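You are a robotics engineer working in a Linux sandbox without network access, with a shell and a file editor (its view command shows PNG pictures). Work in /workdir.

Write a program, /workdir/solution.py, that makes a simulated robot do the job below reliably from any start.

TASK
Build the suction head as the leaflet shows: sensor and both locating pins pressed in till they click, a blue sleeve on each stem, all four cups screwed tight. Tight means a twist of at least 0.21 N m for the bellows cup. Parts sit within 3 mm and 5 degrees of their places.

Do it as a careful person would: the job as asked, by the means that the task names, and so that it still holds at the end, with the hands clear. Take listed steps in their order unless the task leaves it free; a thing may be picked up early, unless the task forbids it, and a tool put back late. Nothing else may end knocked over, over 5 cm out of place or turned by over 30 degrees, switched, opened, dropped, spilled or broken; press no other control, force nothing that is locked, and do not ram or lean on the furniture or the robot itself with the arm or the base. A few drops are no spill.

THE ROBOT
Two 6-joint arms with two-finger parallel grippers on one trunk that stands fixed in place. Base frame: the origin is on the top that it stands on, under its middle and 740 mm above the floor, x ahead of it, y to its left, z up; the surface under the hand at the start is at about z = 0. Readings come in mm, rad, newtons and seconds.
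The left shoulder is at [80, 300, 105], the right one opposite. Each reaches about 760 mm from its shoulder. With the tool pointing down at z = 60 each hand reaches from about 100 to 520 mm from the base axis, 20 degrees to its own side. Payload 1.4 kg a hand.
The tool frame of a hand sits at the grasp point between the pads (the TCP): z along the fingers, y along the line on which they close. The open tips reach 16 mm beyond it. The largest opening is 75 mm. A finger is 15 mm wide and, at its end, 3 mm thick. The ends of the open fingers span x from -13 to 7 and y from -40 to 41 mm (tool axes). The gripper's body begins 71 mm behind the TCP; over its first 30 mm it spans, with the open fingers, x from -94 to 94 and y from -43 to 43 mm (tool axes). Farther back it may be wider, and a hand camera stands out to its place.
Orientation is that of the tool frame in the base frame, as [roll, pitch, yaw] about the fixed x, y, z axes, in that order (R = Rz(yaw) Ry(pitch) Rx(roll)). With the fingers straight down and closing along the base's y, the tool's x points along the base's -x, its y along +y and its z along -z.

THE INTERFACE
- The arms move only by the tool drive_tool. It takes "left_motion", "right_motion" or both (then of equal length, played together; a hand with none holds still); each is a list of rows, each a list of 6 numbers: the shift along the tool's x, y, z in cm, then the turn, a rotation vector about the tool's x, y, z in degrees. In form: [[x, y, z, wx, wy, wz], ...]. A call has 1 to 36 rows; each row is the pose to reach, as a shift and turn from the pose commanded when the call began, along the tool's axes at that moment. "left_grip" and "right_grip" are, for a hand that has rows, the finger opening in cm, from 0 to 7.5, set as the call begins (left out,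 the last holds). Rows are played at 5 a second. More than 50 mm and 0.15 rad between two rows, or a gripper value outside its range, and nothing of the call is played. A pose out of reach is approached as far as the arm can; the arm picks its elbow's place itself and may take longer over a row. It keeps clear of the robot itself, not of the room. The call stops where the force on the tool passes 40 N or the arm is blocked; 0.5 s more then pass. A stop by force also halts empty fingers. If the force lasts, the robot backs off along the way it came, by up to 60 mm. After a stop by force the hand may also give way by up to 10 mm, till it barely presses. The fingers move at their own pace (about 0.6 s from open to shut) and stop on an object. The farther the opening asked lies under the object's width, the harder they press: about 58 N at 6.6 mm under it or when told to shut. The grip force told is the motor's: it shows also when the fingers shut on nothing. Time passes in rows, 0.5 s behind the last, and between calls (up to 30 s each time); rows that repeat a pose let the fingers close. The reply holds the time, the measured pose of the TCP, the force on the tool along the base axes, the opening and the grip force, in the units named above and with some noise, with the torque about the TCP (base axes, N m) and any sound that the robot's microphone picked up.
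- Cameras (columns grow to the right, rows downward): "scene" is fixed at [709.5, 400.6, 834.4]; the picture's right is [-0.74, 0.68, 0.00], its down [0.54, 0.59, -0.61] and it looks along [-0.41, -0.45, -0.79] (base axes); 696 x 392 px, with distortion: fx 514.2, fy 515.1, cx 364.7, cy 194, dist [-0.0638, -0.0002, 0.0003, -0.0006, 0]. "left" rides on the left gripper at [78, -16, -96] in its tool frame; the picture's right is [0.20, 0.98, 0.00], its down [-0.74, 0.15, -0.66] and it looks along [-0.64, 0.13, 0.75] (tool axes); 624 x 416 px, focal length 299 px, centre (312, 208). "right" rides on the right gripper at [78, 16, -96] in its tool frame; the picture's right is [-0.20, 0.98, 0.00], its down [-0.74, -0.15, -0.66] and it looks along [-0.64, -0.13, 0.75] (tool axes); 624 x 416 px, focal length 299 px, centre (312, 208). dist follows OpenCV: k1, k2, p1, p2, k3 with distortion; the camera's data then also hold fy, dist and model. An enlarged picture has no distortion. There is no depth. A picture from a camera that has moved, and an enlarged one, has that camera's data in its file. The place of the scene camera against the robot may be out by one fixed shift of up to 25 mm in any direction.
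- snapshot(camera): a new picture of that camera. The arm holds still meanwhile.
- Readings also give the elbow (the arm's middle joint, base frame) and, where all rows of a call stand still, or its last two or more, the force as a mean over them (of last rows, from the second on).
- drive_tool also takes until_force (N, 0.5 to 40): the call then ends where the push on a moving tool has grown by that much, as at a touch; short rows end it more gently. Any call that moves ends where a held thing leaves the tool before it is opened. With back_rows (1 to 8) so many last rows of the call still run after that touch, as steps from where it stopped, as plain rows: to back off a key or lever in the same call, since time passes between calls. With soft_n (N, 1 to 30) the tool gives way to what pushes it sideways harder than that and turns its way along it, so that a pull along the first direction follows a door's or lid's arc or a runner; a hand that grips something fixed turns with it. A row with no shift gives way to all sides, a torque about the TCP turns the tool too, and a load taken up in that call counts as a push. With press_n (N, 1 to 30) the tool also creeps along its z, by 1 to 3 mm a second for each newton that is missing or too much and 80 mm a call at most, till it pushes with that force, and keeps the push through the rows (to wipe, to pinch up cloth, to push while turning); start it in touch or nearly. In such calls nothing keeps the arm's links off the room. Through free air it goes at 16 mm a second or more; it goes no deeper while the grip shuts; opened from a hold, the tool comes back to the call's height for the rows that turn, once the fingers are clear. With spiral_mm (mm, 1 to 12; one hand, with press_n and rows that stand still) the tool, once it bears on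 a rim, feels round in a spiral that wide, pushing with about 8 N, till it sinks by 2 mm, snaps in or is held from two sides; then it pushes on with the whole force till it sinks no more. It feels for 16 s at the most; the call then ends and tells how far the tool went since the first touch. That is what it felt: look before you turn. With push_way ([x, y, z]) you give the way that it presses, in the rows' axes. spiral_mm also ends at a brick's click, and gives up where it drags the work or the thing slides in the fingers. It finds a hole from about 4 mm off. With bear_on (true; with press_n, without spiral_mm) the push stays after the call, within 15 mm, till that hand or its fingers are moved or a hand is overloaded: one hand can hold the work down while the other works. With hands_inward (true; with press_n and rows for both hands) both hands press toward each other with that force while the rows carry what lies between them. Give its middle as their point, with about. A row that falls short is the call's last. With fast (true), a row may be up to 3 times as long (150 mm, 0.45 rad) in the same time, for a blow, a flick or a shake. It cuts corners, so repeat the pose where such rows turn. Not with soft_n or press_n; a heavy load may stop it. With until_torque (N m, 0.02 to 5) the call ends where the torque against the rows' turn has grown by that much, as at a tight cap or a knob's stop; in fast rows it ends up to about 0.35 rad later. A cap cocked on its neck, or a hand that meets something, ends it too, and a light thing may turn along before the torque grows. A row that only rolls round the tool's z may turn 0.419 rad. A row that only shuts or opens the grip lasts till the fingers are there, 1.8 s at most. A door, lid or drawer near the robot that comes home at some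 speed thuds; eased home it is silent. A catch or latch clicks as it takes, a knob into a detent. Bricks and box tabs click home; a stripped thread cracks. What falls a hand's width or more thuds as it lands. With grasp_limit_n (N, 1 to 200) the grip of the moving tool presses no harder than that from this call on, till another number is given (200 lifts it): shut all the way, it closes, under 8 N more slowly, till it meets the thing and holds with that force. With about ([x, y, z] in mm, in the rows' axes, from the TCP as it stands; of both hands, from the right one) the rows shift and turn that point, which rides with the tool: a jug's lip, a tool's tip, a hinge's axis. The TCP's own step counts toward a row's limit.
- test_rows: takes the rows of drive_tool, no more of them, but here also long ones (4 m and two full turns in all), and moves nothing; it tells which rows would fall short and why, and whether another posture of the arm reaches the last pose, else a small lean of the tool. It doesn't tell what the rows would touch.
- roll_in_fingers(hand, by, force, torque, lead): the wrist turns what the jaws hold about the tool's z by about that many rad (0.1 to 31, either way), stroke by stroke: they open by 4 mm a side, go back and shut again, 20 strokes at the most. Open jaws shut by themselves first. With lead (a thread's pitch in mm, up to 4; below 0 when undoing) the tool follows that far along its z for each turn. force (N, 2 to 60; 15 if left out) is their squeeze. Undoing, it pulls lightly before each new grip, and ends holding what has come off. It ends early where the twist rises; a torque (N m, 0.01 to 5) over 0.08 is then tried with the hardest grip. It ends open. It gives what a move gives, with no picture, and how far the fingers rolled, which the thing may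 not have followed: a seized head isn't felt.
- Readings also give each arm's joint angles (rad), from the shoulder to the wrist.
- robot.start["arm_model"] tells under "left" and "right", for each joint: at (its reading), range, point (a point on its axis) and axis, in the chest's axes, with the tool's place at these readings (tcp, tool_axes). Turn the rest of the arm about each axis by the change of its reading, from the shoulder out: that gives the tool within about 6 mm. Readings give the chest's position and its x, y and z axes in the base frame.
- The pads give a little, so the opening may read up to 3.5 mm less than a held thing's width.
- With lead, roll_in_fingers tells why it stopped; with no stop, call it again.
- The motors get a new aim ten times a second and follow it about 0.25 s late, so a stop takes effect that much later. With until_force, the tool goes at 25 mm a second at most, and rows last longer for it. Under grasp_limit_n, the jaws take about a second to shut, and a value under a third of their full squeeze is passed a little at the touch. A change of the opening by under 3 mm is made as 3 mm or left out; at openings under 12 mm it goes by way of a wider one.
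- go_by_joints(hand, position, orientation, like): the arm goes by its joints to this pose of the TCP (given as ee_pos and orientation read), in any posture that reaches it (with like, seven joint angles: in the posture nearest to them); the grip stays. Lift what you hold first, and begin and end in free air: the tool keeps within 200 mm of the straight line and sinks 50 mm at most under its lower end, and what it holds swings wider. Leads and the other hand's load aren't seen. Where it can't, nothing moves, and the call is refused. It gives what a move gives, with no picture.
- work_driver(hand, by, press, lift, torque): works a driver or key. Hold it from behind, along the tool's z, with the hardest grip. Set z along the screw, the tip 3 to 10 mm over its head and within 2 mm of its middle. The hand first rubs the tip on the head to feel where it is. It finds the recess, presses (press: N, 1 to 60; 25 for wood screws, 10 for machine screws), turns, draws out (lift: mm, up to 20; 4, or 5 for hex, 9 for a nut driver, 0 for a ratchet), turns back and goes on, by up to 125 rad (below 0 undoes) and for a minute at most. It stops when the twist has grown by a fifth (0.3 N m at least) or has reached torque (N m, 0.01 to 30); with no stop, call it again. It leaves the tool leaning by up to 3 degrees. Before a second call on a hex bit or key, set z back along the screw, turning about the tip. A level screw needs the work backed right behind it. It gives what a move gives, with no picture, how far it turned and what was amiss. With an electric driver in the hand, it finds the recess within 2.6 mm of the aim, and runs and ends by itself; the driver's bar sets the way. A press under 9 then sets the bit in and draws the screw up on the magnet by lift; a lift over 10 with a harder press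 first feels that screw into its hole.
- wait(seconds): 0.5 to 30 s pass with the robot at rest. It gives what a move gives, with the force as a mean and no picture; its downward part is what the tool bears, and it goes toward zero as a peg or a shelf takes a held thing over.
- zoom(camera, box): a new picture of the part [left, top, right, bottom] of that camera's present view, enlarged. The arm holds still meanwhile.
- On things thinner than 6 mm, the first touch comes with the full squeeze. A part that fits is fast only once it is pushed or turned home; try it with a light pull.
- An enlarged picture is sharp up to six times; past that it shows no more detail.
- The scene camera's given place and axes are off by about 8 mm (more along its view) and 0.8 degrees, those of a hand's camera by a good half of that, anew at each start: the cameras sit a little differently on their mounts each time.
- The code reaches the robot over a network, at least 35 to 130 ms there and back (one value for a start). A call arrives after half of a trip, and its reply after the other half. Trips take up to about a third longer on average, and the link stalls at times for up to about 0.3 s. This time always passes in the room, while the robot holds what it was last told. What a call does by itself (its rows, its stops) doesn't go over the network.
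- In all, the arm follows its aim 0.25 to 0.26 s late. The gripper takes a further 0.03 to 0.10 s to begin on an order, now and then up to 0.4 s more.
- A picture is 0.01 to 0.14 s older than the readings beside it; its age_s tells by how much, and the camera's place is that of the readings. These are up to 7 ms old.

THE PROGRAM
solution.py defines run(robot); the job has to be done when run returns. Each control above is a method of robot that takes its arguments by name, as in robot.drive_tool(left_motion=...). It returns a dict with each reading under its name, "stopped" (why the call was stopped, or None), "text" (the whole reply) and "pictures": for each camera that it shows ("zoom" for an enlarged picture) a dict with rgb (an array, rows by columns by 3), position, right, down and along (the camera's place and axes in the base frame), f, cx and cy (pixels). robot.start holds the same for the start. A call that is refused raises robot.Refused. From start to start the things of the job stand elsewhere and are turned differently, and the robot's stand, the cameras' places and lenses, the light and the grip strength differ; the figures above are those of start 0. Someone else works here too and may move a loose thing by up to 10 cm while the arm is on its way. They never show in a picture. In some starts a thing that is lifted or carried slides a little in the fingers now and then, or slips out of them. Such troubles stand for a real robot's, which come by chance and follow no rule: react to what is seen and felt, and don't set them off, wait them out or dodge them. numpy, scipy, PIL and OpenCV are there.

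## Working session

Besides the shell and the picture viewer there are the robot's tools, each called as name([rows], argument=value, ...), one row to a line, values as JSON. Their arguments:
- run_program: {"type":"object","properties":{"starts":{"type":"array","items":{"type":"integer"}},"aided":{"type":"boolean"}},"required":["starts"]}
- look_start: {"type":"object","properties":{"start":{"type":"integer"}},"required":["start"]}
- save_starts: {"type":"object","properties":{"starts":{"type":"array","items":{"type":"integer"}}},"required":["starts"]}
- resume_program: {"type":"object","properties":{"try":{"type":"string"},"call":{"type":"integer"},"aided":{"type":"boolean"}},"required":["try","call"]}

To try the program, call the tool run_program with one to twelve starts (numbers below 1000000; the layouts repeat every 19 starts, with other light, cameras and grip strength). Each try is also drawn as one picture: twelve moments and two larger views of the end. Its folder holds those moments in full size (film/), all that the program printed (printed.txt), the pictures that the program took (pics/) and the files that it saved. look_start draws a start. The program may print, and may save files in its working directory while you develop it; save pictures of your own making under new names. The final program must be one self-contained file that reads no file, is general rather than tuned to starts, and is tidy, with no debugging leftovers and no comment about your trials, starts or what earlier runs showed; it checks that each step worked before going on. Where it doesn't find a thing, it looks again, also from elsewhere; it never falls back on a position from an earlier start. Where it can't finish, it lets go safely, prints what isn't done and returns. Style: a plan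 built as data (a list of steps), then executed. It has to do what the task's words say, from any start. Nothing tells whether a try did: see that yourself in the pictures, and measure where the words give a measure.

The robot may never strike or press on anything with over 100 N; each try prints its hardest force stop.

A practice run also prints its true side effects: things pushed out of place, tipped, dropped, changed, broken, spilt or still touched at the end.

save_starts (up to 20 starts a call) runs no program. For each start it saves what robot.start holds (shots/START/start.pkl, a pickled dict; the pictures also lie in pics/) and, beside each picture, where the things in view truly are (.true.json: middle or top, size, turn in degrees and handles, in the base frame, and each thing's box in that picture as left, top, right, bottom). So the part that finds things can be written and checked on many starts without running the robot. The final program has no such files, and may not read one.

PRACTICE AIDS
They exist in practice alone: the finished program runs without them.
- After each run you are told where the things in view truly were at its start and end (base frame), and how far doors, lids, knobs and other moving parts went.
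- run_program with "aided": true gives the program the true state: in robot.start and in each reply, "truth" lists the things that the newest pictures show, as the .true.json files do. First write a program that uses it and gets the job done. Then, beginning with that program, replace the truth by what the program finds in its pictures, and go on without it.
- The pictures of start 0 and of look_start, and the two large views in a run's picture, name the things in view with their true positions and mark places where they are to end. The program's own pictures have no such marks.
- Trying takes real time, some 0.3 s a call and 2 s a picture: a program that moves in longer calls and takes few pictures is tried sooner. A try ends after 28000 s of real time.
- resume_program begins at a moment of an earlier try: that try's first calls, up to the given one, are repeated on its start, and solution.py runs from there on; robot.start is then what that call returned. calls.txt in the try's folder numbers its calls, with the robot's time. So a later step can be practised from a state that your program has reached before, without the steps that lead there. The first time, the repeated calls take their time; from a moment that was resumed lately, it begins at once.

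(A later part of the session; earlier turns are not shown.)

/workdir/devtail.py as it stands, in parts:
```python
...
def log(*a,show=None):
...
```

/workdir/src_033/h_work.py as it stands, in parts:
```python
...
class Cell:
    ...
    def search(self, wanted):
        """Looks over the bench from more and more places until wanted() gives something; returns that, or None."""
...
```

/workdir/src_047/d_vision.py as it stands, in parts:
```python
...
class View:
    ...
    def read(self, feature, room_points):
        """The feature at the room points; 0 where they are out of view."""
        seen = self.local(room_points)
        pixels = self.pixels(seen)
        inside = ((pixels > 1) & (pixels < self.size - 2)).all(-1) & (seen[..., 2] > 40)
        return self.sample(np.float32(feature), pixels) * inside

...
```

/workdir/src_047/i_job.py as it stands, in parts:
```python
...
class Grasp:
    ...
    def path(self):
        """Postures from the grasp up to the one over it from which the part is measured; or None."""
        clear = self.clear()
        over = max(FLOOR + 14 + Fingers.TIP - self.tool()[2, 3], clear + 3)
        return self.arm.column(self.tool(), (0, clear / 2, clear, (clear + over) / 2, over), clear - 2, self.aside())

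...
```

```bash
cd /workdir && cat src/j_fit.py src/k_run.py
```

```text
# ---------------------------------------------------------------- fitting parts

PITCH = 1.25
TWIST = 0.47
ATTEMPTS = 10


class Job(Handling):
    """The steps of the work."""

    def seat_of(self, step, height=0.0, plate=None):
        """The pose of a part whose foot is on the step's seat, so high over the plate."""
        return (self.bench.plate if plate is None else plate) @ pose((*step.seat, height))

    def measure_at_seat(self, arm, step):
        """The pose of the seat's mouth; what the hand holds is measured afresh in the same pictures."""
        points = apply(self.seat_of(step), patch(10, 10, 0, 20))
        views = self.hand_views(arm, np.vstack([points, apply(arm.tool @ arm.grip, step.kind.shape.hull())]))
        if arm.held and not self.sight_grip(arm, views):
            raise Setback(f"the {step.kind.name} is not made out in the fingers")
        return self.seat_of(step, step.kind.mouth, self.sight_plate(arm, views))

    def height_on_seat(self, arm, step, expected):
        """How high over the plate the hand camera shows the foot of the step's part, or None."""
        def tried(height):
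            place = self.seat_of(step, height, plate)
            shape = Group([(kind.shape, np.eye(4))], self.bench.screens(place, ()))
            fit = find_edges(views[::-1], shape, lambda x: inverse(views[0].camera) @ place @ pose(x), np.zeros(3),
                             np.array([0.5, 0.5, 3]), grid(0, 0, (2.5, 0.5)), (3, 2, 1.5), keep=1)
            log('  on seat', height, fit.x, fit.share, fit.count, show=(views, shape, fit) if height == expected else None)  #DEV
            return fit.share * (fit.count > 30), height + fit.x[2]

        kind = step.kind
        views = self.hand_views(arm, np.vstack([apply(self.seat_of(step, height), kind.shape.hull())
                                                for height in (kind.home, kind.mouth)]))
        plate = self.sight_plate(arm, views)
        share, height = tried(expected)
        if share < 0.7:
            share, height = max(tried(height) for height in np.arange(kind.home, kind.mouth + 1, 4))
        return height if share > 0.5 else None

    def inspect(self, step):
        """Looks whether the step's part is on its seat, from elsewhere too if need be; returns its height or None."""
        arm, built = self.busy, self.bench.built
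        for posture in [None] + self.plate_postures(arm, 4):
            if posture is not None:
                self.go(arm, posture, OPEN)
            expected = built.pop(step.key)
            height = self.height_on_seat(arm, step, expected)
            built[step.key] = expected if height is None else max(height, step.kind.home)
            if height is not None:
                return height
        del built[step.key]
        self.find_another(step.kind, self.seat_of(step)[:3, 3])
        return None

    def check(self, step):
        height = self.inspect(step)
        log('checked', step.kind.name, height and height - step.kind.home)  #DEV
        if height is None or height > step.kind.home + 2:
            raise Setback(f"the {step.kind.name} is not home on its seat")
        self.bench.built[step.key] = step.kind.home

    def line_up(self, arm, step, offset):
        """Brings the held part to just over its seat, offset along the heading; returns the seat's mouth."""
        cost, heading, _ = self.best_heading(arm, step, arm.grip)
        if cost == np.inf:
            raise Setback(f"the {step.kind.name} cannot be fitted as it is held")
        self.go(arm, self.seat_path(arm, step, arm.grip, heading)[-1])
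        for attempt in range(6):
            mouth = shifted(self.measure_at_seat(arm, step), turn("z", heading)[:, 0] * offset)
            foot = inverse(mouth) @ arm.tool @ arm.grip
            log('  foot', foot[:3, 3], foot[:2, 2] / DEG)  #DEV
            aside, tilt, height = norm(foot[:2, 3]), norm(foot[:2, 2]), foot[2, 3]
            if aside < 0.4 + 0.12 * attempt and tilt < 1.2 * DEG and 0 < height < HOVER + 3:
                break
            arm.ease_onto(self.tool_at(arm, mouth, heading, -HOVER))
        return mouth

    def tool_at(self, arm, mouth, heading, depth):
        """The tool's pose when it holds a part at this heading and so deep in the seat."""
        return mouth @ flat_pose(0, 0, heading - bearing(mouth[:, 0]), -depth) @ inverse(arm.grip)

    def feel_in(self, arm, mouth, bite):
        """Lowers the part, and draws it about if it stands on the seat's rim; tells whether it went in."""
        self.lower(arm, mouth, 5.0, force=1.0)
        inward = bearing((mouth - arm.tool @ arm.grip)[:3, 3])
        for angle in inward + np.array([0, 120, -120]) * DEG:
            if self.depth(arm, mouth) < bite - 0.7:
                aside = (mouth - arm.tool @ arm.grip)[:3, 3] * (1, 1, 0) + 1.2 * turn("z", angle)[:, 0]
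                self.lower(arm, mouth, 5.0, aside=aside)
        if bite - 1.6 < self.depth(arm, mouth) < bite:
            self.lower(arm, mouth, 8.0, force=1.0)
        return self.depth(arm, mouth) >= bite

    def enter(self, step):
        """Fetches a part and lowers it until its foot is in the seat; returns the arm and the seat's mouth."""
        arm = self.fetch(step)
        for offset in (0, 0, 1.2, -1.2, 0, 2.4, -2.4):
            mouth = self.line_up(arm, step, offset)
            arm.heard = ""
            if self.feel_in(arm, mouth, step.kind.bite):
                return arm, mouth
            log('! missed', step.kind.name)  #DEV
            self.withdraw(arm, mouth)
        raise Setback(f"the {step.kind.name} does not enter its seat")

    def come_round(self, step):
        """Lowers open fingers round the part on the step's seat.

        Returns the arm, the seat's mouth, the hand's heading and how far the hand can turn from it.
        """
        kind = step.kind
        ways = [(self.best_heading(arm, step, grip_for(kind, lean), 4), arm, lean)
                for arm, lean in itertools.product(self.arms, LEANS)]
        (cost, heading, span), arm, lean = min(ways, key=lambda w: w[0][0] + 10 * abs(w[2]) + 4 * (not w[1].sightings))
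        if cost == np.inf:
            raise Setback(f"no hand can get round the {kind.name} on its seat")
        self.calibrate(arm)
        arm.grip, arm.heard = grip_for(kind, lean), ""
        self.go(arm, self.seat_path(arm, step, arm.grip, heading)[-1], kind.width + PLAY)
        mouth = self.measure_at_seat(arm, step)
        arm.ease_onto(self.tool_at(arm, mouth, heading, -HOVER - 6))
        arm.ease_onto(self.tool_at(arm, mouth, heading, kind.mouth - self.bench.built[step.key]))
        return arm, mouth, heading, span

    def grip_on_seat(self, arm, step):
        arm.set_fingers(0)
        if not arm.holds(step.kind):
            raise Setback(f"the fingers did not close on the {step.kind.name}")

    def hold_in_seat(self, step):
        """Gets a part into its seat, or takes hold of the one that is there; returns the arm and the seat's mouth."""
        if step.key not in self.bench.built:
            return self.enter(step)
        arm, mouth, _, _ = self.come_round(step)
        self.grip_on_seat(arm, step)
        return arm, mouth

    def withdraw(self, arm, mouth):
        self.lower(arm, mouth, -8.0)
        arm.relax()

    def leave(self, arm, step, mouth):
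        """Lets go of the part on its seat and lifts the fingers off it."""
        kind = step.kind
        self.bench.built[step.key] = np.clip(kind.mouth - self.depth(arm, mouth), kind.home, kind.mouth)
        self.let_go(arm, kind)
        self.rise(arm, kind.shape.height - kind.hold + 12)

    def press_in(self, step):
        """Presses a part into its hole, harder and harder, until it clicks."""
        arm, mouth = self.hold_in_seat(step)
        for force in (2, 6, 10, 15, 20, 25, 30, 35):
            self.lower(arm, mouth, -step.kind.home, force)
            if "snap" in arm.heard or "click" in arm.heard:
                break
        else:
            if arm.held and self.depth(arm, mouth) < -step.kind.home - 1:
                self.withdraw(arm, mouth)
                raise Setback(f"the {step.kind.name} does not click")
        self.leave(arm, step, mouth)
        self.check(step)

    def slide_on(self, step):
        """Slides a sleeve down its stem to the plate."""
        if self.bench.built.get(step.key, np.inf) > step.kind.home + 2:
            arm, mouth = self.hold_in_seat(step)
            self.lower(arm, mouth, step.kind.mouth - 3)
            for force in (1, 3, 6):
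                self.lower(arm, mouth, step.kind.mouth, force)
                if self.depth(arm, mouth) > step.kind.mouth - 1.5:
                    break
            if arm.held and self.depth(arm, mouth) < 6:
                self.withdraw(arm, mouth)
                raise Setback("the sleeve does not go down its stem")
            self.leave(arm, step, mouth)
        self.check(step)

    def screw_on(self, step):
        """Sets a cup on its stem with a first turn, takes it anew and screws it tight."""
        if step.key not in self.bench.built:
            arm, mouth = self.enter(step)
            _, heading, span = self.best_heading(arm, step, arm.grip)
            if span:
                self.stroke(arm, mouth, heading - span)
            self.leave(arm, step, mouth)
        self.tighten(step)
        self.check(step)

    def angle_to(self, arm, heading):
        """How far the hand has to turn inward to get to the heading."""
        return wrapped(bearing((arm.tool @ arm.grip)[:, 0]) - heading - 1.2) + 1.2

    def stroke(self, arm, mouth, last):
        """Turns the cup in until the hand has the last heading; tells whether the twist rose before that."""
        angle, depth = self.angle_to(arm, last), self.depth(arm, mouth)
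        path = [arm.reach(self.tool_at(arm, mouth, last + angle - turned, depth + PITCH * turned / (2 * np.pi)))
                for turned in np.linspace(0, angle, 2 + int(abs(angle) / 0.16))[1:]]
        try:
            arm.follow(path, push=arm.lead_for(arm.grip[:3, 3], -2 * UP), until_torque=0.35)
        except Stop as stop:
            log('  stop', str(stop)[20:60], self.angle_to(arm, last) / DEG, arm.torque)  #DEV
            if "torque" not in str(stop):
                raise
            return True
        log('  stroke', angle / DEG, (inverse(mouth) @ arm.tool @ arm.grip)[:3, 3], arm.force, arm.torque, arm.width)  #DEV
        return False

    def snug(self, arm, mouth, last, idle):
        """Turns on in small steps; tells whether the twist got to its mark over the idle one."""
        depth, before = self.depth(arm, mouth), 0.0
        for left in np.arange(self.angle_to(arm, last) - 4 * DEG, -4 * DEG, -4 * DEG)[:8]:
            arm.follow([arm.reach(self.tool_at(arm, mouth, last + left, depth))], push=np.zeros(6))
            twist = arm.torque[2] - idle
            log('  snug', left / DEG, self.angle_to(arm, last) / DEG, twist, arm.force, arm.heard)  #DEV
            if twist > TWIST and before > 0.6 * TWIST:
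                return True
            before = twist
        return False

    def tighten(self, step):
        """Screws the cup that stands on its stem home, stroke by stroke, and twists it tight."""
        arm, mouth, first, span = self.come_round(step)
        depth, idle = CUPS.mouth - self.bench.built[step.key], [0.05]
        for count in range(int(6 * 2 * np.pi / span)):
            self.grip_on_seat(arm, step)
            if self.stroke(arm, mouth, first - span):
                if self.snug(arm, mouth, first - span, np.clip(np.median(idle), 0, 0.2)):
                    log('tight', round(np.degrees((count + 1) * span - self.angle_to(arm, first - span))), 'lean', round(lean_of(arm.grip) / DEG), 'idle', np.median(idle))  #DEV
                    return self.leave(arm, step, mouth)
            else:
                idle.append(arm.torque[2])
            turned = span - self.angle_to(arm, first - span)
            depth = min(depth + PITCH * turned / (2 * np.pi), CUPS.mouth - CUPS.home)
            self.let_go(arm, CUPS)
            arm.follow([arm.reach(self.tool_at(arm, mouth, first - angle, depth))
                        for angle in np.linspace(turned, 0, 12)[1:]])
        raise Setback("the cup does not get tight")

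    # -- going on after a setback

    def get_free(self, step):
        """Leaves a part that is in its seat there, opens fingers that carry nothing, and lifts the hand.

        Tells whether a part has been lost on the way.
        """
        arm, lost = self.busy, False
        arm.relax()
        if arm.held:
            foot = (inverse(self.seat_of(step, step.kind.mouth)) @ arm.tool @ arm.grip)[:3, 3]
            lost = arm.is_empty and norm(foot[:2]) > 12
            log('lost' if arm.is_empty else '  held', arm.width, foot, arm.heard)  #DEV
            if lost:
                arm.held = None
            elif arm.is_empty or norm(foot[:2]) < 4 and foot[2] < 0.5 - step.kind.bite:
                self.leave(arm, step, self.seat_of(step, step.kind.mouth))
        if not arm.held and arm.opening == 0:
            self.let_go(arm, step.kind)
        self.rise(arm, 20)
        return lost

    def recover(self, step, attempt):
        """Frees the hand and finds out what has become of the step's part; a stubborn one is taken anew."""
        if self.busy is None:
            return
        if self.get_free(step):
            self.find_another(step.kind, self.busy.tool[:3, 3])
        elif step.key in self.bench.built:
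            self.inspect(step)
        elif self.busy.held and attempt % 3 == 0:
            self.set_down(self.busy, step)

    def carry_out(self, step):
        """Does the step, beginning anew after each setback; the last setback is passed on."""
        for attempt in range(ATTEMPTS):
            try:
                if attempt:
                    self.recover(step, attempt)
                return step.action(self, step)
            except (Setback, self.robot.Refused) as setback:
                log('SETBACK', step.kind and step.kind.name, step.seat, setback)  #DEV
                if attempt == ATTEMPTS - 1:
                    raise
                print(f"Trying again to {step.words}: {setback}.")

    def finish(self, unfinished=None):
        """Sets down what is still held from an unfinished step and takes the hand out of the way."""
        if self.busy is not None:
            if unfinished:
                self.get_free(unfinished)
            if self.busy.held:
                self.set_down(self.busy, unfinished)
            self.go(self.busy, self.homes[self.busy], OPEN)
            if not unfinished:
                self.step_aside(self.busy)

    def prepare(self, step):
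        """Begins with a fresh look at the bench."""
        self.bench, self.scene_fault = Bench(), np.eye(4)
        for arm in self.arms:
            arm.forget_calibration()
        self.get_ready()
        self.take_stock()
        log('plate', self.bench.plate[:3, 3], bearing(self.bench.plate[:, 0]) / DEG, len(self.bench.parts))  #DEV


# ---------------------------------------------------------------- the plan

@dataclass(frozen=True)
class Step:
    """What to do, with which kind of part, and where on the plate."""
    words: str
    action: object
    kind: Kind = None
    seat: tuple = None

    @property
    def key(self):
        return self.kind, self.seat


PLAN = ([Step("find the plate and the parts", Job.prepare),
         Step("press the sensor in", Job.press_in, SENSORS, (0, 0))]
        + [Step(f"press locating pin {n} in", Job.press_in, PINS, seat) for n, seat in enumerate(PIN_PLACES, 1)]
        + [Step(f"slide sleeve {n} on", Job.slide_on, SLEEVES, seat) for n, seat in enumerate(STEM_PLACES, 1)]
        + [Step(f"screw cup {n} tight", Job.screw_on, CUPS, seat) for n, seat in enumerate(STEM_PLACES, 1)])


def run(robot):
    job, undone = Job(robot), list(PLAN)
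    try:
        while undone:
            job.carry_out(undone[0])
            undone.pop(0)
    except Exception as fault:  # whatever ends the work, the hand still has to let go and get clear
        print(f"Stopped: {fault}. Not done: {', '.join(step.words for step in undone)}.")
    for _ in range(3):
        try:
            job.finish(*undone[:1])
            break
        except (Setback, robot.Refused) as setback:
            print(f"The hand is not clear yet: {setback}.")
    if not undone:
        print("The suction head is built.")
```

```bash
cd /workdir && cat src/g_arm.py
```

```text
# ---------------------------------------------------------------- one arm

FRICTION = np.array([3.0, 10.5, 9.5, 6.0, 5.0, 6.5]) / 1000
STIFFNESS = np.array([80.0, 80.0, 80.0, 10.0, 10.0, 10.0])
OPEN = 75.0
# What calibration finds: the joints' offsets, the tool's residual pose, and how the whole arm is
# shifted and turned about the place that its TCP has in the reference posture.
REFERENCE = np.array([0, 0.44, 1.35, 1.35, 0, 0])
FAULTS_EXPECTED = np.array([[0, 0.019, 0, 0, 0, 0], [0, 0, -3, 0, -0.007, 0], [0, 0, 1, -0.002, -0.02, 0]])
FAULTS_SPREAD = np.array([[0.007, 0.008, 0.01, 0.045, 0.04, 0.04], [0.6, 0.6, 1.2, 0.004, 0.004, 0.004],
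                          [1.5, 1.5, 1.5, 0.005, 0.006, 0.006]])


def frames_for(hand, faults):
    """The poses that go before and behind the arm's ideal one to give the tool's true pose."""
    end = small_pose(faults[1])
    ideal, faulty = tool_of(hand, REFERENCE), tool_of(hand, REFERENCE + faults[0]) @ end
    return pose(ideal[:3, 3]) @ small_pose(faults[2]) @ pose(-faulty[:3, 3]), end


def way_up(height, aside):
    """A shift to this height, which goes all the way aside in its first 12 mm."""
    return UP * height + np.multiply(aside, min(height / 12, 1))


class Arm:
    """An arm with soft joints. Its postures and poses are true ones: readings plus calibration."""

    def __init__(self, robot, hand):
        self.robot, self.hand = robot, hand
        self.forget_calibration()
        self.heard = ""
        self.take_readings(robot.start)
        self.aim, self.opening = self.read, OPEN
        self.told_mount = inverse(tool_of(hand, self.read)) @ View(robot.start["pictures"][hand]).told
        self.mount, self.mount_fits = self.told_mount, []
        self.held = self.grip = self.taken_with = None

    def forget_calibration(self):
        self.faults, self.sightings = FAULTS_EXPECTED, []
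        self.stand, self.end = frames_for(self.hand, self.faults)

    def take_readings(self, reply):
        axes = Rotation.from_euler("xyz", reply[self.hand + "_orientation"]).as_matrix()
        self.read = posture_of(self.hand, pose(reply[self.hand + "_ee_pos"], axes))
        self.width = reply[self.hand + "_width"]
        self.force = np.array(reply[self.hand + "_contact_force"])
        self.torque = np.array(reply[self.hand + "_wrist_torque"])
        self.heard += reply["text"].partition("heard")[2].split("\n")[0]

    @property
    def posture(self):
        return self.read + self.faults[0]

    @property
    def tool(self):
        return self.tool_in(self.posture)

    def tool_in(self, posture):
        return self.stand @ tool_of(self.hand, posture) @ self.end

    def posture_for(self, tool, tipping=0.0):
        """The posture for the tool's pose, tipped outward by up to so much if need be; or None."""
        axis = unit(np.cross(tool[:3, 3] - BASES[self.hand], UP))
        for angle in np.arange(0, tipping + 1e-6, 2 * DEG):
            tipped = pose(tool[:3, 3], cv2.Rodrigues(axis * angle)[0] @ tool[:3, :3])
            posture = posture_of(self.hand, inverse(self.stand) @ tipped @ inverse(self.end))
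            if posture is not None and leeway(posture - self.faults[0]) > 0.03:
                return posture
        return None

    def reach(self, tool):
        """The posture for a pose that has to be reached."""
        posture = self.posture_for(tool)
        if posture is None:
            raise Setback("a pose is out of reach")
        return posture

    def column(self, tool, heights, straight=0.0, aside=(0, 0, 0)):
        """Postures with the tool raised by these heights, unturned up to straight; or None."""
        postures = []
        for height in heights:
            tipping = 0.5 * DEG * max(height - straight, 0)
            postures.append(self.posture_for(shifted(tool, way_up(height, aside)), tipping))
            if postures[-1] is None:
                return None
        return postures

    def carried(self, opening, kind=None, grip=None):
        """Balls that fill the hand and what it holds."""
        balls = hand_balls(self.hand, opening)
        if kind is not None:
            radius = kind.shape.radius
            axis = np.linspace(0.7 * radius, kind.shape.height - 0.7 * radius, 4)[:, None] * UP
            balls = np.vstack([balls, np.c_[apply(grip, axis), np.full(4, radius)]])
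        return np.c_[apply(self.end, balls[:, :3]), balls[:, 3]]

    def fill(self, postures, carried):
        """Centres and radii of the balls that fill the arm in each posture."""
        centres, radii = arm_balls(self.hand, postures, carried)
        return apply(self.stand, centres), radii

    def balls(self, posture=None):
        """Balls that fill the whole arm in a posture, or as it stands."""
        centres, radii = self.fill(self.posture if posture is None else posture, self.carried(self.width))
        return np.vstack([np.c_[centres[0], radii], [(*BASES[self.hand][:2], 30, 50)]])

    # -- moving

    def rows_to(self, aims):
        back = inverse(tool_of(self.hand, self.aim))
        return [(six_of(back @ tool_of(self.hand, aim)) / np.repeat([10, DEG], 3)).round(4).tolist() for aim in aims]

    def is_let_through(self, path):
        """Whether the robot, which keeps clear of its own body, would let the arm follow the postures."""
        lead_in = np.linspace(self.posture, path[0], 9)[1:]
        text = self.robot.test_rows(**{self.hand + "_motion": self.rows_to([*lead_in, *path] - self.faults[0])})["text"]
        short = re.findall(r"\d+", text.partition("fall short:")[2].partition("(")[0])
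        return all(int(row) <= len(lead_in) for row in short)

    def drive(self, aims, opening=None, **options):
        """Commands the joints through these readings, one row each."""
        while len(aims):
            rows = list(itertools.takewhile(lambda row: norm(row[3:]) < 160, self.rows_to(aims[:36])))
            order = {self.hand + "_motion": rows}
            if opening is not None:
                self.opening, order[self.hand + "_grip"], opening = opening, float(opening) / 10, None
            reply = self.robot.drive_tool(**order, **options)
            self.take_readings(reply)
            self.aim, aims = aims[len(rows) - 1], aims[len(rows):]
            if reply["stopped"]:
                self.aim = self.read + self.lead_for((0, 0, 0), -self.force, -self.torque)
                raise Stop(f"the {self.hand} arm stopped: {reply['stopped']}")

    def follow(self, path, step=24.0, opening=None, push=None, **options):
        """Leads the joints along the postures, each ahead by its friction.

        A push is a further lead of the joints, built up on the way; with one, the hand may be held back.
        """
        start = before = turning = self.posture
        slack = np.clip(self.aim - self.read, -FRICTION, FRICTION)
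        lead, aims, way = self.aim - self.read - slack, [], np.sign(slack)
        for goal in path:
            count = int(max(travel(before, goal) / step, np.abs(goal - before).sum() / 0.13)) + 1
            for posture in np.linspace(before, goal, count + 1)[1:]:
                moving = np.abs(posture - before) > 2e-5
                turning = np.where(moving & (np.sign(posture - before) != way), before, turning)
                way = np.where(moving, np.sign(posture - before), way)
                slack = np.clip(slack + 60 * (posture - before), -FRICTION, FRICTION)
                aims.append(posture - self.faults[0] + slack)
                before = posture
        aims = np.array(aims) + np.linspace(lead, np.zeros(6) if push is None else push, len(aims) + 1)[1:]
        aims = np.clip(aims, LOWEST + [0, 0, -0.05, 0.004, 0.004, 0.004], HIGHEST - 0.004)
        self.drive(self.in_rows(aims) + [aims[-1]], opening, **options)
        if push is None and norm(self.force) > 12 and norm((self.tool - self.tool_in(path[-1]))[:3, 3]) > 8:
            raise Stop(f"something holds the {self.hand} hand back")
        if push is None:
            sliding = ((self.posture - turning) * way > 1e-3) & ((self.posture != start) | (turning != start))
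            self.aim = self.read + np.where(sliding, way * FRICTION, np.clip(self.aim - self.read, -FRICTION, FRICTION))

    def in_rows(self, aims, step=45.0):
        """The aims, with more between them where one row would be too long."""
        rows = [self.aim]
        for aim in aims:
            change = six_of(inverse(tool_of(self.hand, rows[-1])) @ tool_of(self.hand, aim))
            count = int(max(norm(change[:3]) / step, norm(change[3:]) / 0.14)) + 1
            rows += list(np.linspace(rows[-1], aim, count + 1)[1:])
        return rows[1:]

    def relax(self):
        """Stops bearing on anything."""
        self.follow([self.posture])

    def set_fingers(self, opening):
        self.drive([self.aim] * 3, opening)
        if opening:
            self.aim = self.read + np.clip(self.aim - self.read, -FRICTION, FRICTION)

    @property
    def is_empty(self):
        return self.opening > 0 or self.width < 5

    def holds(self, kind):
        """Whether the fingers are shut on something as wide as a part of this kind."""
        return self.opening == 0 and abs(self.width + 1.4 - kind.width) < 2.2

    def lead_for(self, point, force=(0, 0, 0), torque=(0, 0, 0)):
        """How far the joints have to be led to bear on a point of the tool with a force and a torque."""
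        tool = self.tool

        def motion(posture):
            moved = self.tool_in(posture)
            return np.r_[apply(moved, point) / 1000, six_of(moved @ inverse(tool))[3:]]

        return np.r_[force, torque] @ jacobian(motion, self.posture)[1] / STIFFNESS

    def ease_onto(self, tool):
        """Comes down to the pose so that every joint arrives as it moves when the tool goes on down."""
        ends = self.column(tool, (0, 6))
        if ends is None:
            raise Setback("a pose is out of reach")
        goal, way = ends[0], ends[0] - ends[1]
        lead_in = np.where(way >= 0, 1, -1) * np.maximum(np.abs(way), 2.5 / LEVERS)
        self.follow([goal - lead_in, goal - 0.5 * lead_in], step=5)
        self.follow([goal], step=3)

    # -- looking

    def look(self, box=None):
        """The hand camera's picture, or an enlargement of a box of it."""
        view = View(picture_from(self.robot, self.hand, box))
        if box is None and len(self.mount_fits) < 3 and self.width > OPEN - 1:
            self.find_mount(view)
        view.camera = self.tool @ self.mount
        for hull in Fingers(self.width).hulls():
            view.block(apply(self.tool, hull), view.f / 150)
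        return view

    def find_mount(self, view):
        """Finds how the camera sits on the hand from where it shows the open fingers."""
        fit = find_edges([view], Fingers(OPEN), lambda x: inverse(self.told_mount @ small_pose(x)), np.zeros(6),
                         np.array([3, 3, 5, 0.006, 0.006, 0.006]), grid((9, 1), (9, 1), (12, 4), 0, 0, 0))
        if fit.share > 0.7:
            self.mount_fits.append(fit.x)
            self.mount = self.told_mount @ small_pose(np.median(self.mount_fits, 0))

    def calibrate(self, plate, spread):
        """Fits the arm's faults and the plate's place to all sightings of the plate; returns that place."""
        def misfit(x):
            stand, end = frames_for(self.hand, x[:18].reshape(3, 6))
            cameras = stand @ links(self.hand, reads + x[:6])[-1] @ end @ self.mount
            errors = inverse(plate @ flat_pose(*x[18:])) @ cameras @ seen
            gaps = np.c_[errors[:, :3, 3] / 0.6, Rotation.from_matrix(errors[:, :3, :3]).as_rotvec() / 0.004]
            return np.r_[(gaps * trust).ravel(),
                         (x - np.r_[FAULTS_EXPECTED.ravel(), 0, 0, 0]) / np.r_[FAULTS_SPREAD.ravel(), spread]]

        reads, seen = (np.array(column) for column in zip(*self.sightings))
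        x, trust = np.r_[self.faults.ravel(), 0, 0, 0], np.ones((len(reads), 1))
        for _ in range(6):
            gaps, slope = jacobian(misfit, x, 1e-6)
            x = x - np.linalg.lstsq(slope, gaps, rcond=None)[0]
            left = misfit(x)[:-len(x)].reshape(-1, 6) / trust
            trust = (1 + np.mean(left ** 2, 1, keepdims=True) / 4) ** -0.4
        self.faults = x[:18].reshape(3, 6)
        self.stand, self.end = frames_for(self.hand, self.faults)
        DUMP['sightings', self.hand] = (list(self.sightings), self.mount, plate @ flat_pose(*x[18:]))  #DEV
        return plate @ flat_pose(*x[18:])
```

```bash
cd /workdir && cat src/i_job.py; sed -n 1,200p src/c_things.py | head -90; cat dv.py; cat build.py
```

```text
# ---------------------------------------------------------------- taking parts and setting them down

@dataclass
class Grasp:
    """A way to hold a part where it rests: its pose in the tool's frame, and how it is turned on the bench.

    With a slant, the hand comes in from so far ahead and draws the part out that way.
    """
    arm: Arm
    part: Part
    grip: np.ndarray
    heading: float
    tip: float
    slant: float = 0.0
    opening: float = 0.0
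    cost: float = 0.0

    def place(self):
        heading = self.part.heading + np.pi * (self.tip < 0) if self.part.lying else self.heading
        return self.part.kind.resting(self.part.spot, heading, self.tip)

    def aside(self):
        return self.slant * turn("z", self.heading)[:, 0]

    def tool(self, height=0.0):
        """The tool's pose at a height on its way to the part."""
        return shifted(self.place() @ inverse(self.grip), way_up(height, self.aside()))

    def clear(self):
        """How far the hand has to rise for its fingertips to be over the part."""
        return self.part.top + 6 - apply(self.tool(), (0, 0, Fingers.TIP))[2]

    def path(self):
        """Postures from the grasp up to the one over it from which the part is measured; or None."""
        clear = self.clear()
        over = max(FLOOR + 14 + Fingers.TIP - self.tool()[2, 3], clear + 3)
        return self.arm.column(self.tool(), (0, clear / 2, clear, (clear + over) / 2, over), clear - 2, self.aside())

    def lifts_freely(self, obstacles):
        """Whether the part gets no nearer to anything on its way up than it is where it rests."""
        shape = self.part.kind.shape
        axis = apply(self.place(), np.linspace(0.6 * shape.radius, shape.height - 0.6 * shape.radius, 3)[:, None] * UP)
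        ways = np.array([way_up(height, self.aside()) for height in range(0, 72, 4)])
        gaps = obstacles.distance(axis + ways[:, None], 40.0).min(1) - shape.radius
        return gaps.min() > min(gaps[0] - 0.5, 2)


def lean_of(grip):
    return np.arctan2(grip[2, 0], -grip[2, 2])


def tips_to_stand(kind, grip):
    """The angles by which a part held thus may be tipped when it is let go to stand on the table.

    A sleeve or a cup that is let go a little tipped falls into place.
    """
    balls, tips = hand_balls("left", kind.width + PLAY), [0, 10, -10, 18, -18] if kind in (SLEEVES, CUPS) else [0]
    heights = [apply(kind.resting(np.zeros(3), 0, tip * DEG) @ inverse(grip), balls[:, :3])[:, 2] for tip in tips]
    return [tip * DEG for tip, height in zip(tips, heights) if (height - balls[:, 3]).min() > 1.5]


def strain(gap, posture):
    """How awkward a posture is that keeps this gap."""
    return 12 / max(gap, 0.5) + 10 * max(0.15 - leeway(posture), 0) + 0.15 * abs(posture[5])


def headings_at(arm, position, step):
    """Headings of the hand at a position, in the order in which a screw is turned in."""
    return bearing(position - BASES[arm.hand]) - np.arange(-132, 133, step) * DEG


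def attitudes(arm, part, step):
    """The headings from which a part may be taken, each with the angle by which it is tipped that way."""
    if part.lying:
        return [(part.heading, part.tip), (part.heading + np.pi, -part.tip)]
    return [(heading, part.tip) for heading in headings_at(arm, part.spot, step)]


def rated(grasp, obstacles):
    """The grasp with the opening that suits it and its cost, or None if there is no room for it."""
    arm, part, path = grasp.arm, grasp.part, grasp.path()
    for play in (14, 8) if path is not None else ():
        gap = obstacles.clearance(arm, np.array(path), arm.carried(part.kind.width + play)).min()
        if gap > 1.5 and grasp.lifts_freely(obstacles):
            blind = [not is_in_sight(arm, posture, part.middle, obstacles) for posture in (path[2], path[-1])]
            grasp.cost = strain(gap, path[0]) + 6 / play + 4 * blind[0] + 12 * blind[1] + 0.07 * abs(grasp.slant)
            grasp.opening = part.kind.width + play
            return grasp
    return None


class Handling(Cell):
    """Choosing parts, taking them and setting them down."""

    def seat_path(self, arm, step, grip, heading):
        """Postures with a part held thus at home, over its seat, and well clear of it; or None."""
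        kind = step.kind
        tool = pose(apply(self.bench.plate, (*step.seat, kind.home)), turn("z", heading)) @ inverse(grip)
        rise = kind.mouth - kind.home + HOVER + 6
        return arm.column(tool, (0, rise, rise + 22), straight=rise)

    def seat_strains(self, arm, step, grip, headings):
        """How awkward it is at each heading to fit a part held thus; infinite where it can't be done."""
        kind, obstacles = step.kind, self.obstacles(arm, step.seat)
        foot = apply(self.bench.plate, (*step.seat, kind.mouth + HOVER + 3))
        balls, strains = arm.carried(kind.width + PLAY), []
        for heading in headings:
            path = self.seat_path(arm, step, grip, heading)
            gap = -1 if path is None else obstacles.clearance(arm, np.array(path), balls[balls[:, 3] > 2.5]).min()
            blind = gap > 3 and not is_in_sight(arm, path[1], foot, obstacles)
            strains.append(strain(gap, path[1]) + 2 * blind if gap > 3 else np.inf)
        return np.array(strains)

    def best_heading(self, arm, step, grip, least_steps=0):
        """The cost of fitting a part held thus, the heading to do it at, and how far the hand can turn from it."""
        headings = headings_at(arm, apply(self.bench.plate, (*step.seat, 0)), 8)
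        strains = self.seat_strains(arm, step, grip, headings)
        if step.kind is not CUPS:
            return strains.min(), headings[strains.argmin()], 0.0
        spans = [(first, last) for first, last in itertools.product(range(len(headings)), repeat=2)
                 if least_steps <= last - first <= 18]
        costs = [strains[first:last + 1].max() + 30 / max(last - first, 3) for first, last in spans]
        first, last = spans[int(np.argmin(costs))]
        return min(costs), headings[first], headings[first] - headings[last]

    def fitting_costs(self, step):
        """A function that gives the cost of fitting the step's part with an arm and a lean."""
        @functools.lru_cache(None)
        def cost(arm, lean):
            grip = grip_for(step.kind, lean)
            regrips = 1 if tips_to_stand(step.kind, grip) else 2
            fitting = min(self.best_heading(arm, step, grip)[0], regrips * REGRIP_COST)
            return fitting + 10 * abs(wrapped(lean)) + 4 * (not arm.sightings)

        return cost

    def choices(self, parts, arms, fitting, thorough=False):
        """Grasps on the parts, the best first; they may call for setting the part down.

        A thorough choice has more headings and slanted ways, and leaves out no costly ones.
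        """
        options = []
        for arm, part in itertools.product(arms, parts):
            if norm((part.spot - BASES[arm.hand])[:2]) > 720 or arm in part.barred:
                continue
            obstacles = self.obstacles(arm, part)
            slants = (0, 18, -18, 36, -36) if thorough and part.slot is None else (0,)
            for lean, (heading, tip) in itertools.product(LEANS, attitudes(arm, part, 6 if thorough else 12)):
                least = fitting(arm, lean + tip) + sum(3 + 5 * (np.cos(heading - other) > 0.9) for other in part.tried)
                if thorough or least < min((option.cost for option in options), default=np.inf):
                    grasps = (Grasp(arm, part, grip_for(part.kind, lean + tip), heading, tip, s) for s in slants)
                    for grasp in filter(None, (rated(grasp, obstacles) for grasp in grasps)):
                        grasp.cost += least
                        options.append(grasp)
                        if grasp.cost < least + 3:
                            break
        return sorted(options, key=lambda grasp: grasp.cost)

    def choose(self, step):
        """The best grasp for the step, or None. A part that lies on the plate comes first."""
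        parts, fitting = self.bench.parts_of(step.kind), self.fitting_costs(step)
        for group in ([part for part in parts if part.spot[2] > 30], parts):
            options = self.choices(group, self.arms, fitting)
            if not options or options[0].cost > 13:
                options = self.choices(group, self.arms, fitting, thorough=True)
            if options:
                return options[0]
        return None

    def choose_after_search(self, step):
        """Like choose, after a closer look at the parts whose places are in doubt and a search for lacking ones."""
        for part in self.bench.parts_of(step.kind):
            if part.doubt > 2 and part in self.bench.parts:
                self.confirm(part)
        grasp = self.choose(step)
        while grasp is None and self.find_another(step.kind, self.bench.plate[:3, 3]):
            grasp = self.choose(step)
        return grasp

    def fetch(self, step):
        """The arm that holds a part for the step in a way that lets it be fitted."""
        for _ in range(4):
            if not (self.busy and self.busy.held):
                self.survey_from_above()
                grasp = self.choose(step) or self.choose_after_search(step)
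                if grasp is None:
                    self.bench.forget_doubtful()
                    raise Setback(f"no {step.kind.name} is to be found within reach")
                self.take(self.approach(step, grasp))
            if self.best_heading(self.busy, step, self.busy.grip)[0] < np.inf:
                return self.busy
            self.set_down(self.busy, step)
        raise Setback(f"the {step.kind.name} cannot be held so as to fit it")

    def approach(self, step, grasp):
        """Measures the part from above; returns this grasp, or a better one for the part as it then is known."""
        arm, part, name = grasp.arm, grasp.part, grasp.part.kind.name
        log(name, arm.hand, part.spot.round(), 'lean', round(lean_of(grasp.grip) / DEG), 'tip', round(grasp.tip / DEG), 'slant', grasp.slant, 'heading', round(grasp.heading / DEG), 'cost', grasp.cost)  #DEV
        part.tried += (grasp.heading,)
        try:
            self.calibrate(arm)
        except Setback:
            part.barred += (arm,)
            raise
        self.go(arm, self.free_path(grasp)[-1], grasp.opening)
        if not self.sight_part(arm, part) and not (part in self.bench.parts and self.sight_part(arm, part)):
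            if not (part in self.bench.parts and self.confirm(part)):
                self.find_another(part.kind, part.spot)
            raise Setback(f"the {name} is not as it was")
        if self.is_feasible(grasp):
            return grasp
        for grasp in filter(self.is_feasible, self.choices([part], [arm], self.fitting_costs(step), True)[:150]):
            log('! other grasp', round(lean_of(grasp.grip) / DEG), 'heading', round(grasp.heading / DEG), 'slant', grasp.slant, 'cost', grasp.cost)  #DEV
            self.go(arm, grasp.path()[-1], grasp.opening)
            return grasp
        part.barred += (arm,)
        raise Setback(f"the {arm.hand} hand cannot get at the {name}")

    def is_free(self, grasp):
        arm, path = grasp.arm, grasp.path()
        obstacles = self.obstacles(arm, grasp.part)
        return (path is not None and grasp.lifts_freely(obstacles)
                and obstacles.clearance(arm, np.array(path), arm.carried(grasp.opening)).min() > 0.5)

    def is_feasible(self, grasp):
        """Whether the grasp's path is free, also of the robot's body if the hand is a little off."""
        if not self.is_free(grasp):
            return False
        arm = grasp.arm
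        near = [arm.posture_for(shifted(grasp.tool(), 4 * turn("z", k * np.pi / 2)[:, 0] - 3 * UP)) for k in range(4)]
        return arm.is_let_through(grasp.path()[::-1] + [posture for posture in near if posture is not None])

    def free_path(self, grasp):
        """The grasp's path, if it is still free as the bench is known now."""
        if not self.is_free(grasp):
            raise Setback(f"the way to the {grasp.part.kind.name}'s place is not free")
        return grasp.path()

    def poise(self, grasp):
        """Corrects the hand's place until the open fingers stand just over the part."""
        arm, part = grasp.arm, grasp.part
        arm.follow(self.free_path(grasp)[:1:-1], step=8)
        for attempt in range(5):
            self.free_path(grasp)
            arm.ease_onto(grasp.tool(grasp.clear() - 2))
            if is_in_sight(arm, arm.posture, part.middle, self.obstacles(arm, part)) and not self.sight_part(arm, part):
                raise Setback(f"the {part.kind.name} is no longer under the fingers")
            log('  poised', (arm.tool - grasp.tool(grasp.clear() - 2))[:3, 3])  #DEV
            if norm((grasp.tool(grasp.clear() - 2) - arm.tool)[:2, 3]) < 1.5 + 0.4 * attempt:
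                return
        raise Setback(f"the hand does not come to rest over the {part.kind.name}")

    def take(self, grasp):
        """Comes down round the part, grips it and lifts it."""
        arm, part, name = grasp.arm, grasp.part, grasp.part.kind.name
        self.poise(grasp)
        path = self.free_path(grasp)
        try:
            arm.follow([arm.reach(grasp.tool(height)) for height in np.linspace(grasp.clear() - 6, 0, 7)], step=6)
            log('  down', (arm.tool - grasp.tool())[:3, 3], arm.force)  #DEV
            if 4.5 < (arm.tool - grasp.tool())[2, 3] < 12:
                arm.follow(path[:1], step=3, push=0.5 * (path[0] - arm.posture))
                log('  down', (arm.tool - grasp.tool())[:3, 3], arm.force)  #DEV
            if (arm.tool - grasp.tool())[2, 3] > 6.5:
                raise Setback(f"the fingers do not get down round the {name}")
            arm.set_fingers(0)
            log('  closed', arm.width, arm.force)  #DEV
            if not arm.holds(part.kind):
                arm.set_fingers(grasp.opening)
                raise Setback(f"the fingers did not close on the {name}")
            grip = inverse(arm.tool) @ grasp.place()
            arm.held, arm.grip = part, shifted(grip, (0, -apply(grip, UP * part.kind.hold)[1], 0))
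            arm.taken_with = arm.grip
            self.bench.parts.remove(part)
            self.bench.ground.append(part.spot[:2])
        finally:
            if grasp.slant:
                arm.follow(path[1:-1], step=8)
        self.rise(arm)

    def free_spots(self, arm):
        """Places on the table with room round them, those in easy reach of both this arm and the plate first."""
        bench = self.bench
        fitter = min(BASES.values(), key=lambda base: norm(bench.plate[:3, 3] - base))
        table = cv2.convexHull(np.float32(bench.ground + [bench.plate[:2, 3]] + [p.spot[:2] for p in bench.parts]))
        spots = apply(bench.plate, patch(360, 210, -PLATE_TOP, 40))
        room = self.obstacles(arm).distance(spots + 25 * UP, 110.0)
        inside = np.array([cv2.pointPolygonTest(table, tuple(spot[:2]), True) for spot in spots])
        cost = np.abs(norm(spots - fitter) - 370) + 0.3 * norm(spots - BASES[arm.hand]) - 2 * room
        used = norm(spots[:, None, :2] - bench.ground[-3:]).min(1) < 15
        return [spots[k] for k in cost.argsort() if room[k] > 45 and inside[k] > 0 and not used[k]]

    def ways_to_set_down(self, arm):
        """Gives grasps that set the held part on the table, upright if it can be, the easiest of each spot first."""
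        kind, lean, obstacles = arm.held.kind, lean_of(arm.grip), self.obstacles(arm)
        flat = [np.sign(lean) * tip * DEG for tip in (90, 74, 106) if abs(lean) > 40 * DEG]
        for tip, spot in itertools.product(tips_to_stand(kind, arm.grip) + flat, self.free_spots(arm)[:24]):
            options, lying = [], tip in flat
            for heading in headings_at(arm, spot, 12):
                part = Part(kind, spot, 4.0, heading + np.pi * (tip < 0), lying * np.pi / 2)
                options.append(rated(Grasp(arm, part, arm.grip, heading, tip), obstacles))
            yield from sorted(filter(None, options), key=lambda grasp: grasp.cost)[:None if lying else 1]

    def way_to_set_down(self, arm, step):
        """The first way after which the part can be taken with a better grip for the step, or else the best."""
        fitting, ways = self.fitting_costs(step), []
        wanted = max(fitting(arm, lean_of(arm.grip)) - 8, REGRIP_COST)
        for grasp in filter(self.is_feasible, itertools.islice(self.ways_to_set_down(arm), 150)):
            again = self.choices([grasp.part], self.arms, fitting)
            ways.append((again[0].cost if again else np.inf, grasp))
            if ways[-1][0] < wanted:
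                break
        if not ways:
            raise Setback(f"there is no place to set the {step.kind.name} down")
        return min(ways, key=lambda way: way[0])[1]

    def set_down(self, arm, step):
        """Sets the held part on the table, so that it can be taken anew for the step."""
        grasp = self.way_to_set_down(arm, step)
        log('! set down', grasp.part.spot, 'heading', round(grasp.heading / DEG), 'tip', round(grasp.tip / DEG))  #DEV
        self.go(arm, grasp.path()[-1])
        views = self.hand_views(arm, apply(arm.tool @ arm.grip, arm.held.kind.shape.hull()), 35)
        self.survey_by_hand(arm, views[0])
        self.sight_grip(arm, views)
        grasp.grip = arm.grip
        self.free_path(grasp)
        goal = pose(grasp.place()[:3, 3])
        with suppress(Stop):  # a part that hangs lower than is known touches down early
            arm.ease_onto(grasp.tool(8))
            self.lower(arm, goal, 0.5, force=2.5)
        if arm.is_empty or self.depth(arm, goal) < -8 and arm.force[2] < 5:
            raise Setback(f"the {grasp.part.kind.name} does not get down to the table")
        self.let_go(arm, grasp.part.kind)
        self.bench.parts.append(grasp.part)
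        self.rise(arm)

    def depth(self, arm, mouth):
        """How far the foot of the held part is under a pose."""
        return -(inverse(mouth) @ arm.tool @ arm.grip)[2, 3]

    def lower(self, arm, mouth, depth, force=0.0, aside=np.zeros(3)):
        """Leads the part's foot so deep under the pose and so far aside, and bears on it with a force."""
        down = -mouth[:3, 2]
        way = down * (depth - self.depth(arm, mouth)) + aside
        path = [arm.reach(shifted(arm.tool, way * share)) for share in np.linspace(0, 1, 2 + int(norm(way) / 6))[1:]]
        arm.follow(path, step=3, push=arm.lead_for(arm.grip[:3, 3], down * force + 1.5 * unit(aside)))
        log('  lowered', depth, force, (inverse(mouth) @ arm.tool @ arm.grip)[:3, 3], (inverse(mouth) @ arm.tool @ arm.grip)[:2, 2] / DEG, arm.force, arm.heard)  #DEV

    def let_go(self, arm, kind):
        arm.relax()
        arm.set_fingers(kind.width + PLAY)
        arm.held = None


# ---------------------------------------------------------------- the things of the job

SLEEVE = Turned([(10.5, 0), (10.5, 22)], rings=[(10.5, 0), (10.5, 22), (4.5, 22)], flanks=[0])
SENSOR = Turned([(8, 0), (9, 1), (9, 11.99), (12, 12), (12, 49.5), (10.6, 49.51), (10.6, 55), (9.5, 56)],
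                rings=[(9, 1), (12, 12), (12, 49.5), (10.6, 55)], flanks=[1, 3])
PIN = Turned([(4.5, 0), (6, 2), (6, 11.99), (9, 12), (9, 42), (3, 58)],
             rings=[(6, 2), (9, 12), (3, 58)], flanks=[1, 3, 4])
CUP = Turned([(15.9, 0), (15.9, 14.2), (9, 14.21), (12.9, 17.9), (9, 22), (12.9, 26), (9, 30), (14.8, 36.6),
              (14.8, 37.4)], rings=[(15.9, 0), (15.9, 14.2), (12.9, 17.9), (12.9, 26), (14.8, 37.1)], flanks=[0])
STEM = Turned([(3.95, 0), (3.95, 29.4), (3.3, 30)], rings=[(3.95, 0), (3.3, 30)], flanks=[0])
PLATE_TOP = 58.0
STEM_PLACES = [(x, y) for x in (-68, 68) for y in (-36, 36)]
PIN_PLACES = [(0, -42), (0, 42)]
PLATE = Slab(92, 58, 15.3, [((0, 0), 9.3)] + [(seat, 6.3) for seat in PIN_PLACES])
PLATE_BLOCK = Slab(91, 57, 19, [])
FLANGE = Turned([(50, 0), (50, 10), (36, 10.01), (36, 39)], rings=[], flanks=[])
FITTING = np.array([(x, y, z) for x in (90, 116) for y in (-8, 8) for z in (-16, 0)], float)
HOLDER_TOP, HOLDER_DEPTH = 20.0, 12.0
HOLDER = Slab(80, 28, 20, [((0, 0), 9.3), ((-55, 0), 6.3), ((55, 0), 6.3)])
# The leaflet's sheet leans on a stand; each drawing is its middle and size on the sheet, and how orange it is.
SHEET = pose((0, -98, 0), turn("x", 60 * DEG)) @ pose((0, 155, 0))
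DRAWINGS = [(-152, 50, 80, 34, 1.0), (-52, 36, 80, 34, 0.5), (49, 36, 80, 34, 0.5), (149, 36, 80, 34, 0.5),
            (-151, -107, 70, 30, 0.3), (-25, -95, 100, 40, 0.7), (119, -86, 125, 78, 1.0)]
LEAFLET = Group([(Slab(210, 151, 0, []), SHEET),
                 (Slab(62.6, 39.2, 0, [((0.68 * x, 0.68 * y), 9.5) for x, y in STEM_PLACES]),
                  SHEET @ pose((119, -86, 0)))])
LEAFLET_FACES = [((1, 0, 0), 210), ((-1, 0, 0), 210), ((0, -0.866, 0.5), 85), ((0, 0.989, 0.147), 96), (UP, 266)]
LEAFLET_CORNERS = np.array([(x, y, z) for x in (-210, 210) for y, z in ((-97, 0), (56, 266), (97, 0))])
MAST = np.array([(*point, 30) for point in np.linspace((0, 0, 70), (-148, 0, 555), 14)]
                + [(0, 0, 25, 48), (-150, 0, 605, 32), (-115, -48, 655, 38), (-115, 10, 655, 38)])


@dataclass(frozen=True)
class Kind:
    """A kind of part. It is held at the height hold, or up to spare higher by a hand that leans.

    Its foot meets its seat at the height mouth over the plate, is surely in it at the depth bite, and ends at home.
    """
    name: str
    count: int
    shape: Turned
    width: float
    hold: float
    spare: float
    mouth: float
    bite: float
    home: float

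    def resting(self, spot, heading=0.0, tip=0.0):
        """The pose of such a part that rests with its middle over the spot, tipped toward the heading."""
        axes, (radii, heights) = turn("z", heading) @ turn("y", tip), self.shape.outline.T
        lowest = (heights * np.cos(tip) - radii * abs(np.sin(tip))).min()
        return pose(spot - axes[:, 2] * (1, 1, 0) * self.shape.height / 2 - UP * lowest, axes)


SENSORS = Kind("sensor", 1, SENSOR, width=24, hold=28, spare=14, mouth=0, bite=3, home=-12)
PINS = Kind("locating pin", 2, PIN, width=18, hold=27, spare=11, mouth=0, bite=3, home=-12)
SLEEVES = Kind("sleeve", 4, SLEEVE, width=21, hold=11, spare=4, mouth=30, bite=3, home=0)
CUPS = Kind("cup", 4, CUP, width=31, hold=8, spare=4, mouth=30, bite=2, home=22)
HOLDER_SLOTS = [(PINS, -55), (SENSORS, 0), (PINS, 55)]


class Fingers:
    """The two fingers at an opening, in the tool's frame."""

    TIP = 16.0

    def __init__(self, opening):
        self.opening = opening

    def corner(self, side, x, outward, z):
        return np.array([x, side * (self.opening / 2 + outward), z])

    def edges(self, eye):
        outer = [(7, 2.5, 14), (7, 7.0, -12.1), (7, 18.4, -40)]
        inner = [(7, 2.5, 14), (7, 0, 16), (-4.8, 0, 16), (-16.8, 0, 2.6), (-43.2, 0, -35)]
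        return joined([line(self.corner(side, *a), self.corner(side, *b), 1.5)
                       for side in (-1, 1) for path in (outer, inner) for a, b in zip(path, path[1:])])

    def hulls(self):
        """Convex pieces that cover the fingers and the body behind them."""
        tip = [(7, 0, 16), (7, 3, 16), (-5, 0, 16), (-5, 3, 16)]
        waist = [(7, 0, -12), (7, 7, -12), (-28, 0, -12), (-28, 7, -12)]
        root = [(x, outward, z) for x in (8, -60) for outward in (0, 25) for z in (-50, -64)]
        body = [(x, y, z) for x in (10, -94) for y in (-65, 65) for z in (-54, -75)]
        return [np.array([self.corner(side, *p) for p in piece])
                for side in (-1, 1) for piece in (tip + waist, waist + root)] + [np.array(body, float)]
run=spied(run)
QUIET[0]=True
import glob,sys
src=''.join(open(f).read() for f in sorted(glob.glob('/workdir/src/*.py')))
if sys.argv[1:]==['final']: src=''.join(l for l in src.splitlines(True) if '#DEV' not in l)
else: src+=open('/workdir/devtail.py').read()+''.join(open(f).read() for f in sys.argv[1:])
open('/workdir/solution.py','w').write(src)
```

```bash
cd /workdir && python build.py dv.py && for r in runs/03[578]_*; do python - "$r" <<'E'
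import sys,re,os
r=sys.argv[1]
if not os.path.exists(r+'/log.txt'): sys.exit()
L=open(r+'/log.txt').read().splitlines()
out=[];last=None
for l in L:
    if 'lowered' in l: last=l
    if 'checked' in l and ('pin' in l or 'sensor' in l):
        m=re.search(r'lowered (\S+) (\S+)',last)
        out.append(f"{m.group(2)}N {'snap' if 'snap' in last else 'NONE'} {l.split()[-1][:5]}")
print(r[5:],' | '.join(out))
E
done
```

```text
035_start101 25N snap -1.46 | 10N snap 0.67 | 15N snap 0.13
035_start232 25N snap -0.91 | 15N snap 0.68 | 10N snap 0.45
035_start255 25N snap -0.39 | 15N snap 1.36 | 15N snap 0.44
035_start400 25N snap -0.51 | 10N snap -0.23 | 15N snap 1.12
035_start401 20N snap -1.47 | 15N snap 0.78 | 15N snap 1.79
035_start402 25N snap -0.51 | 10N snap 0.25 | 15N snap -1.72
035_start403 25N snap -0.50 | 15N snap 0.51 | 15N snap -0.35
035_start404 25N snap -0.60 | 10N snap -0.30 | 15N snap -0.42
035_start405 15N snap -1.51 | 10N snap 0.49 | 15N snap -0.31
035_start406 25N snap -1.03 | 15N snap 0.47 | 15N snap 0.57
035_start407 25N snap -0.28 | 10N snap 1.04 | 10N snap -0.18
035_start408 25N snap -0.54 | 10N snap 0.87 | 15N snap -0.42
037_start409 25N snap -0.60 | 10N snap 0.45 | 10N snap 0.68
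037_start410 25N snap -0.80 | 15N snap 0.53 | 15N snap 0.20
037_start411 20N snap -0.82 | 10N snap 0.17 | 10N snap -0.41
037_start412 35N NONE 0.44 | 10N snap 1.10 | 10N snap -0.55
037_start413 20N snap -0.86 | 15N snap -0.18 | 15N snap -0.23
037_start414 20N snap -0.05 | 15N snap 0.28 | 15N snap -0.37
037_start415 20N snap -0.67 | 10N snap 0.91 | 15N snap -0.65
037_start416 20N snap -0.64 | 10N snap 0.04 | 10N snap -0.46
037_start417 25N snap 0.09 | 10N snap 1.75 | 15N snap 0.43
037_start418 25N snap -1.69 | 15N snap -1.00 | 15N snap -0.00
037_start419 15N snap 0.10 | 10N snap -0.30 | 10N snap 0.74
037_start420 30N snap -0.87 | 10N snap 0.59 | 15N snap 2.51 | 35N NONE 0.48
038_start421 25N snap -0.68 | 15N snap -0.16 | 10N snap -0.02
038_start422 30N snap -0.66 | 15N snap 0.00 | 15N snap -0.21
038_start423 25N snap -0.43 | 10N snap -0.09 | 15N snap -0.48
038_start424 25N snap -1.79 | 10N snap 0.44 | 15N snap -0.46
038_start425 25N snap -0.78 | 15N snap 1.08 | 15N snap 2.00
038_start426 25N snap -1.05 | 10N snap 1.80 | 10N snap 1.00
038_start427 25N snap -0.59 | 15N snap 0.68 | 15N snap 0.14
038_start428 25N snap -1.05 | 10N snap -0.38 | 15N snap 1.72
038_start429 25N snap -0.79 | 15N snap 0.51 | 15N snap -0.83
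038_start430 15N snap -0.83 | 10N snap -2.52 | 10N snap 0.35
038_start431 25N snap -0.44 | 15N snap 0.12 | 15N snap -0.21
038_start432 25N snap -0.88 | 15N snap 0.12 | 15N snap -0.17
```

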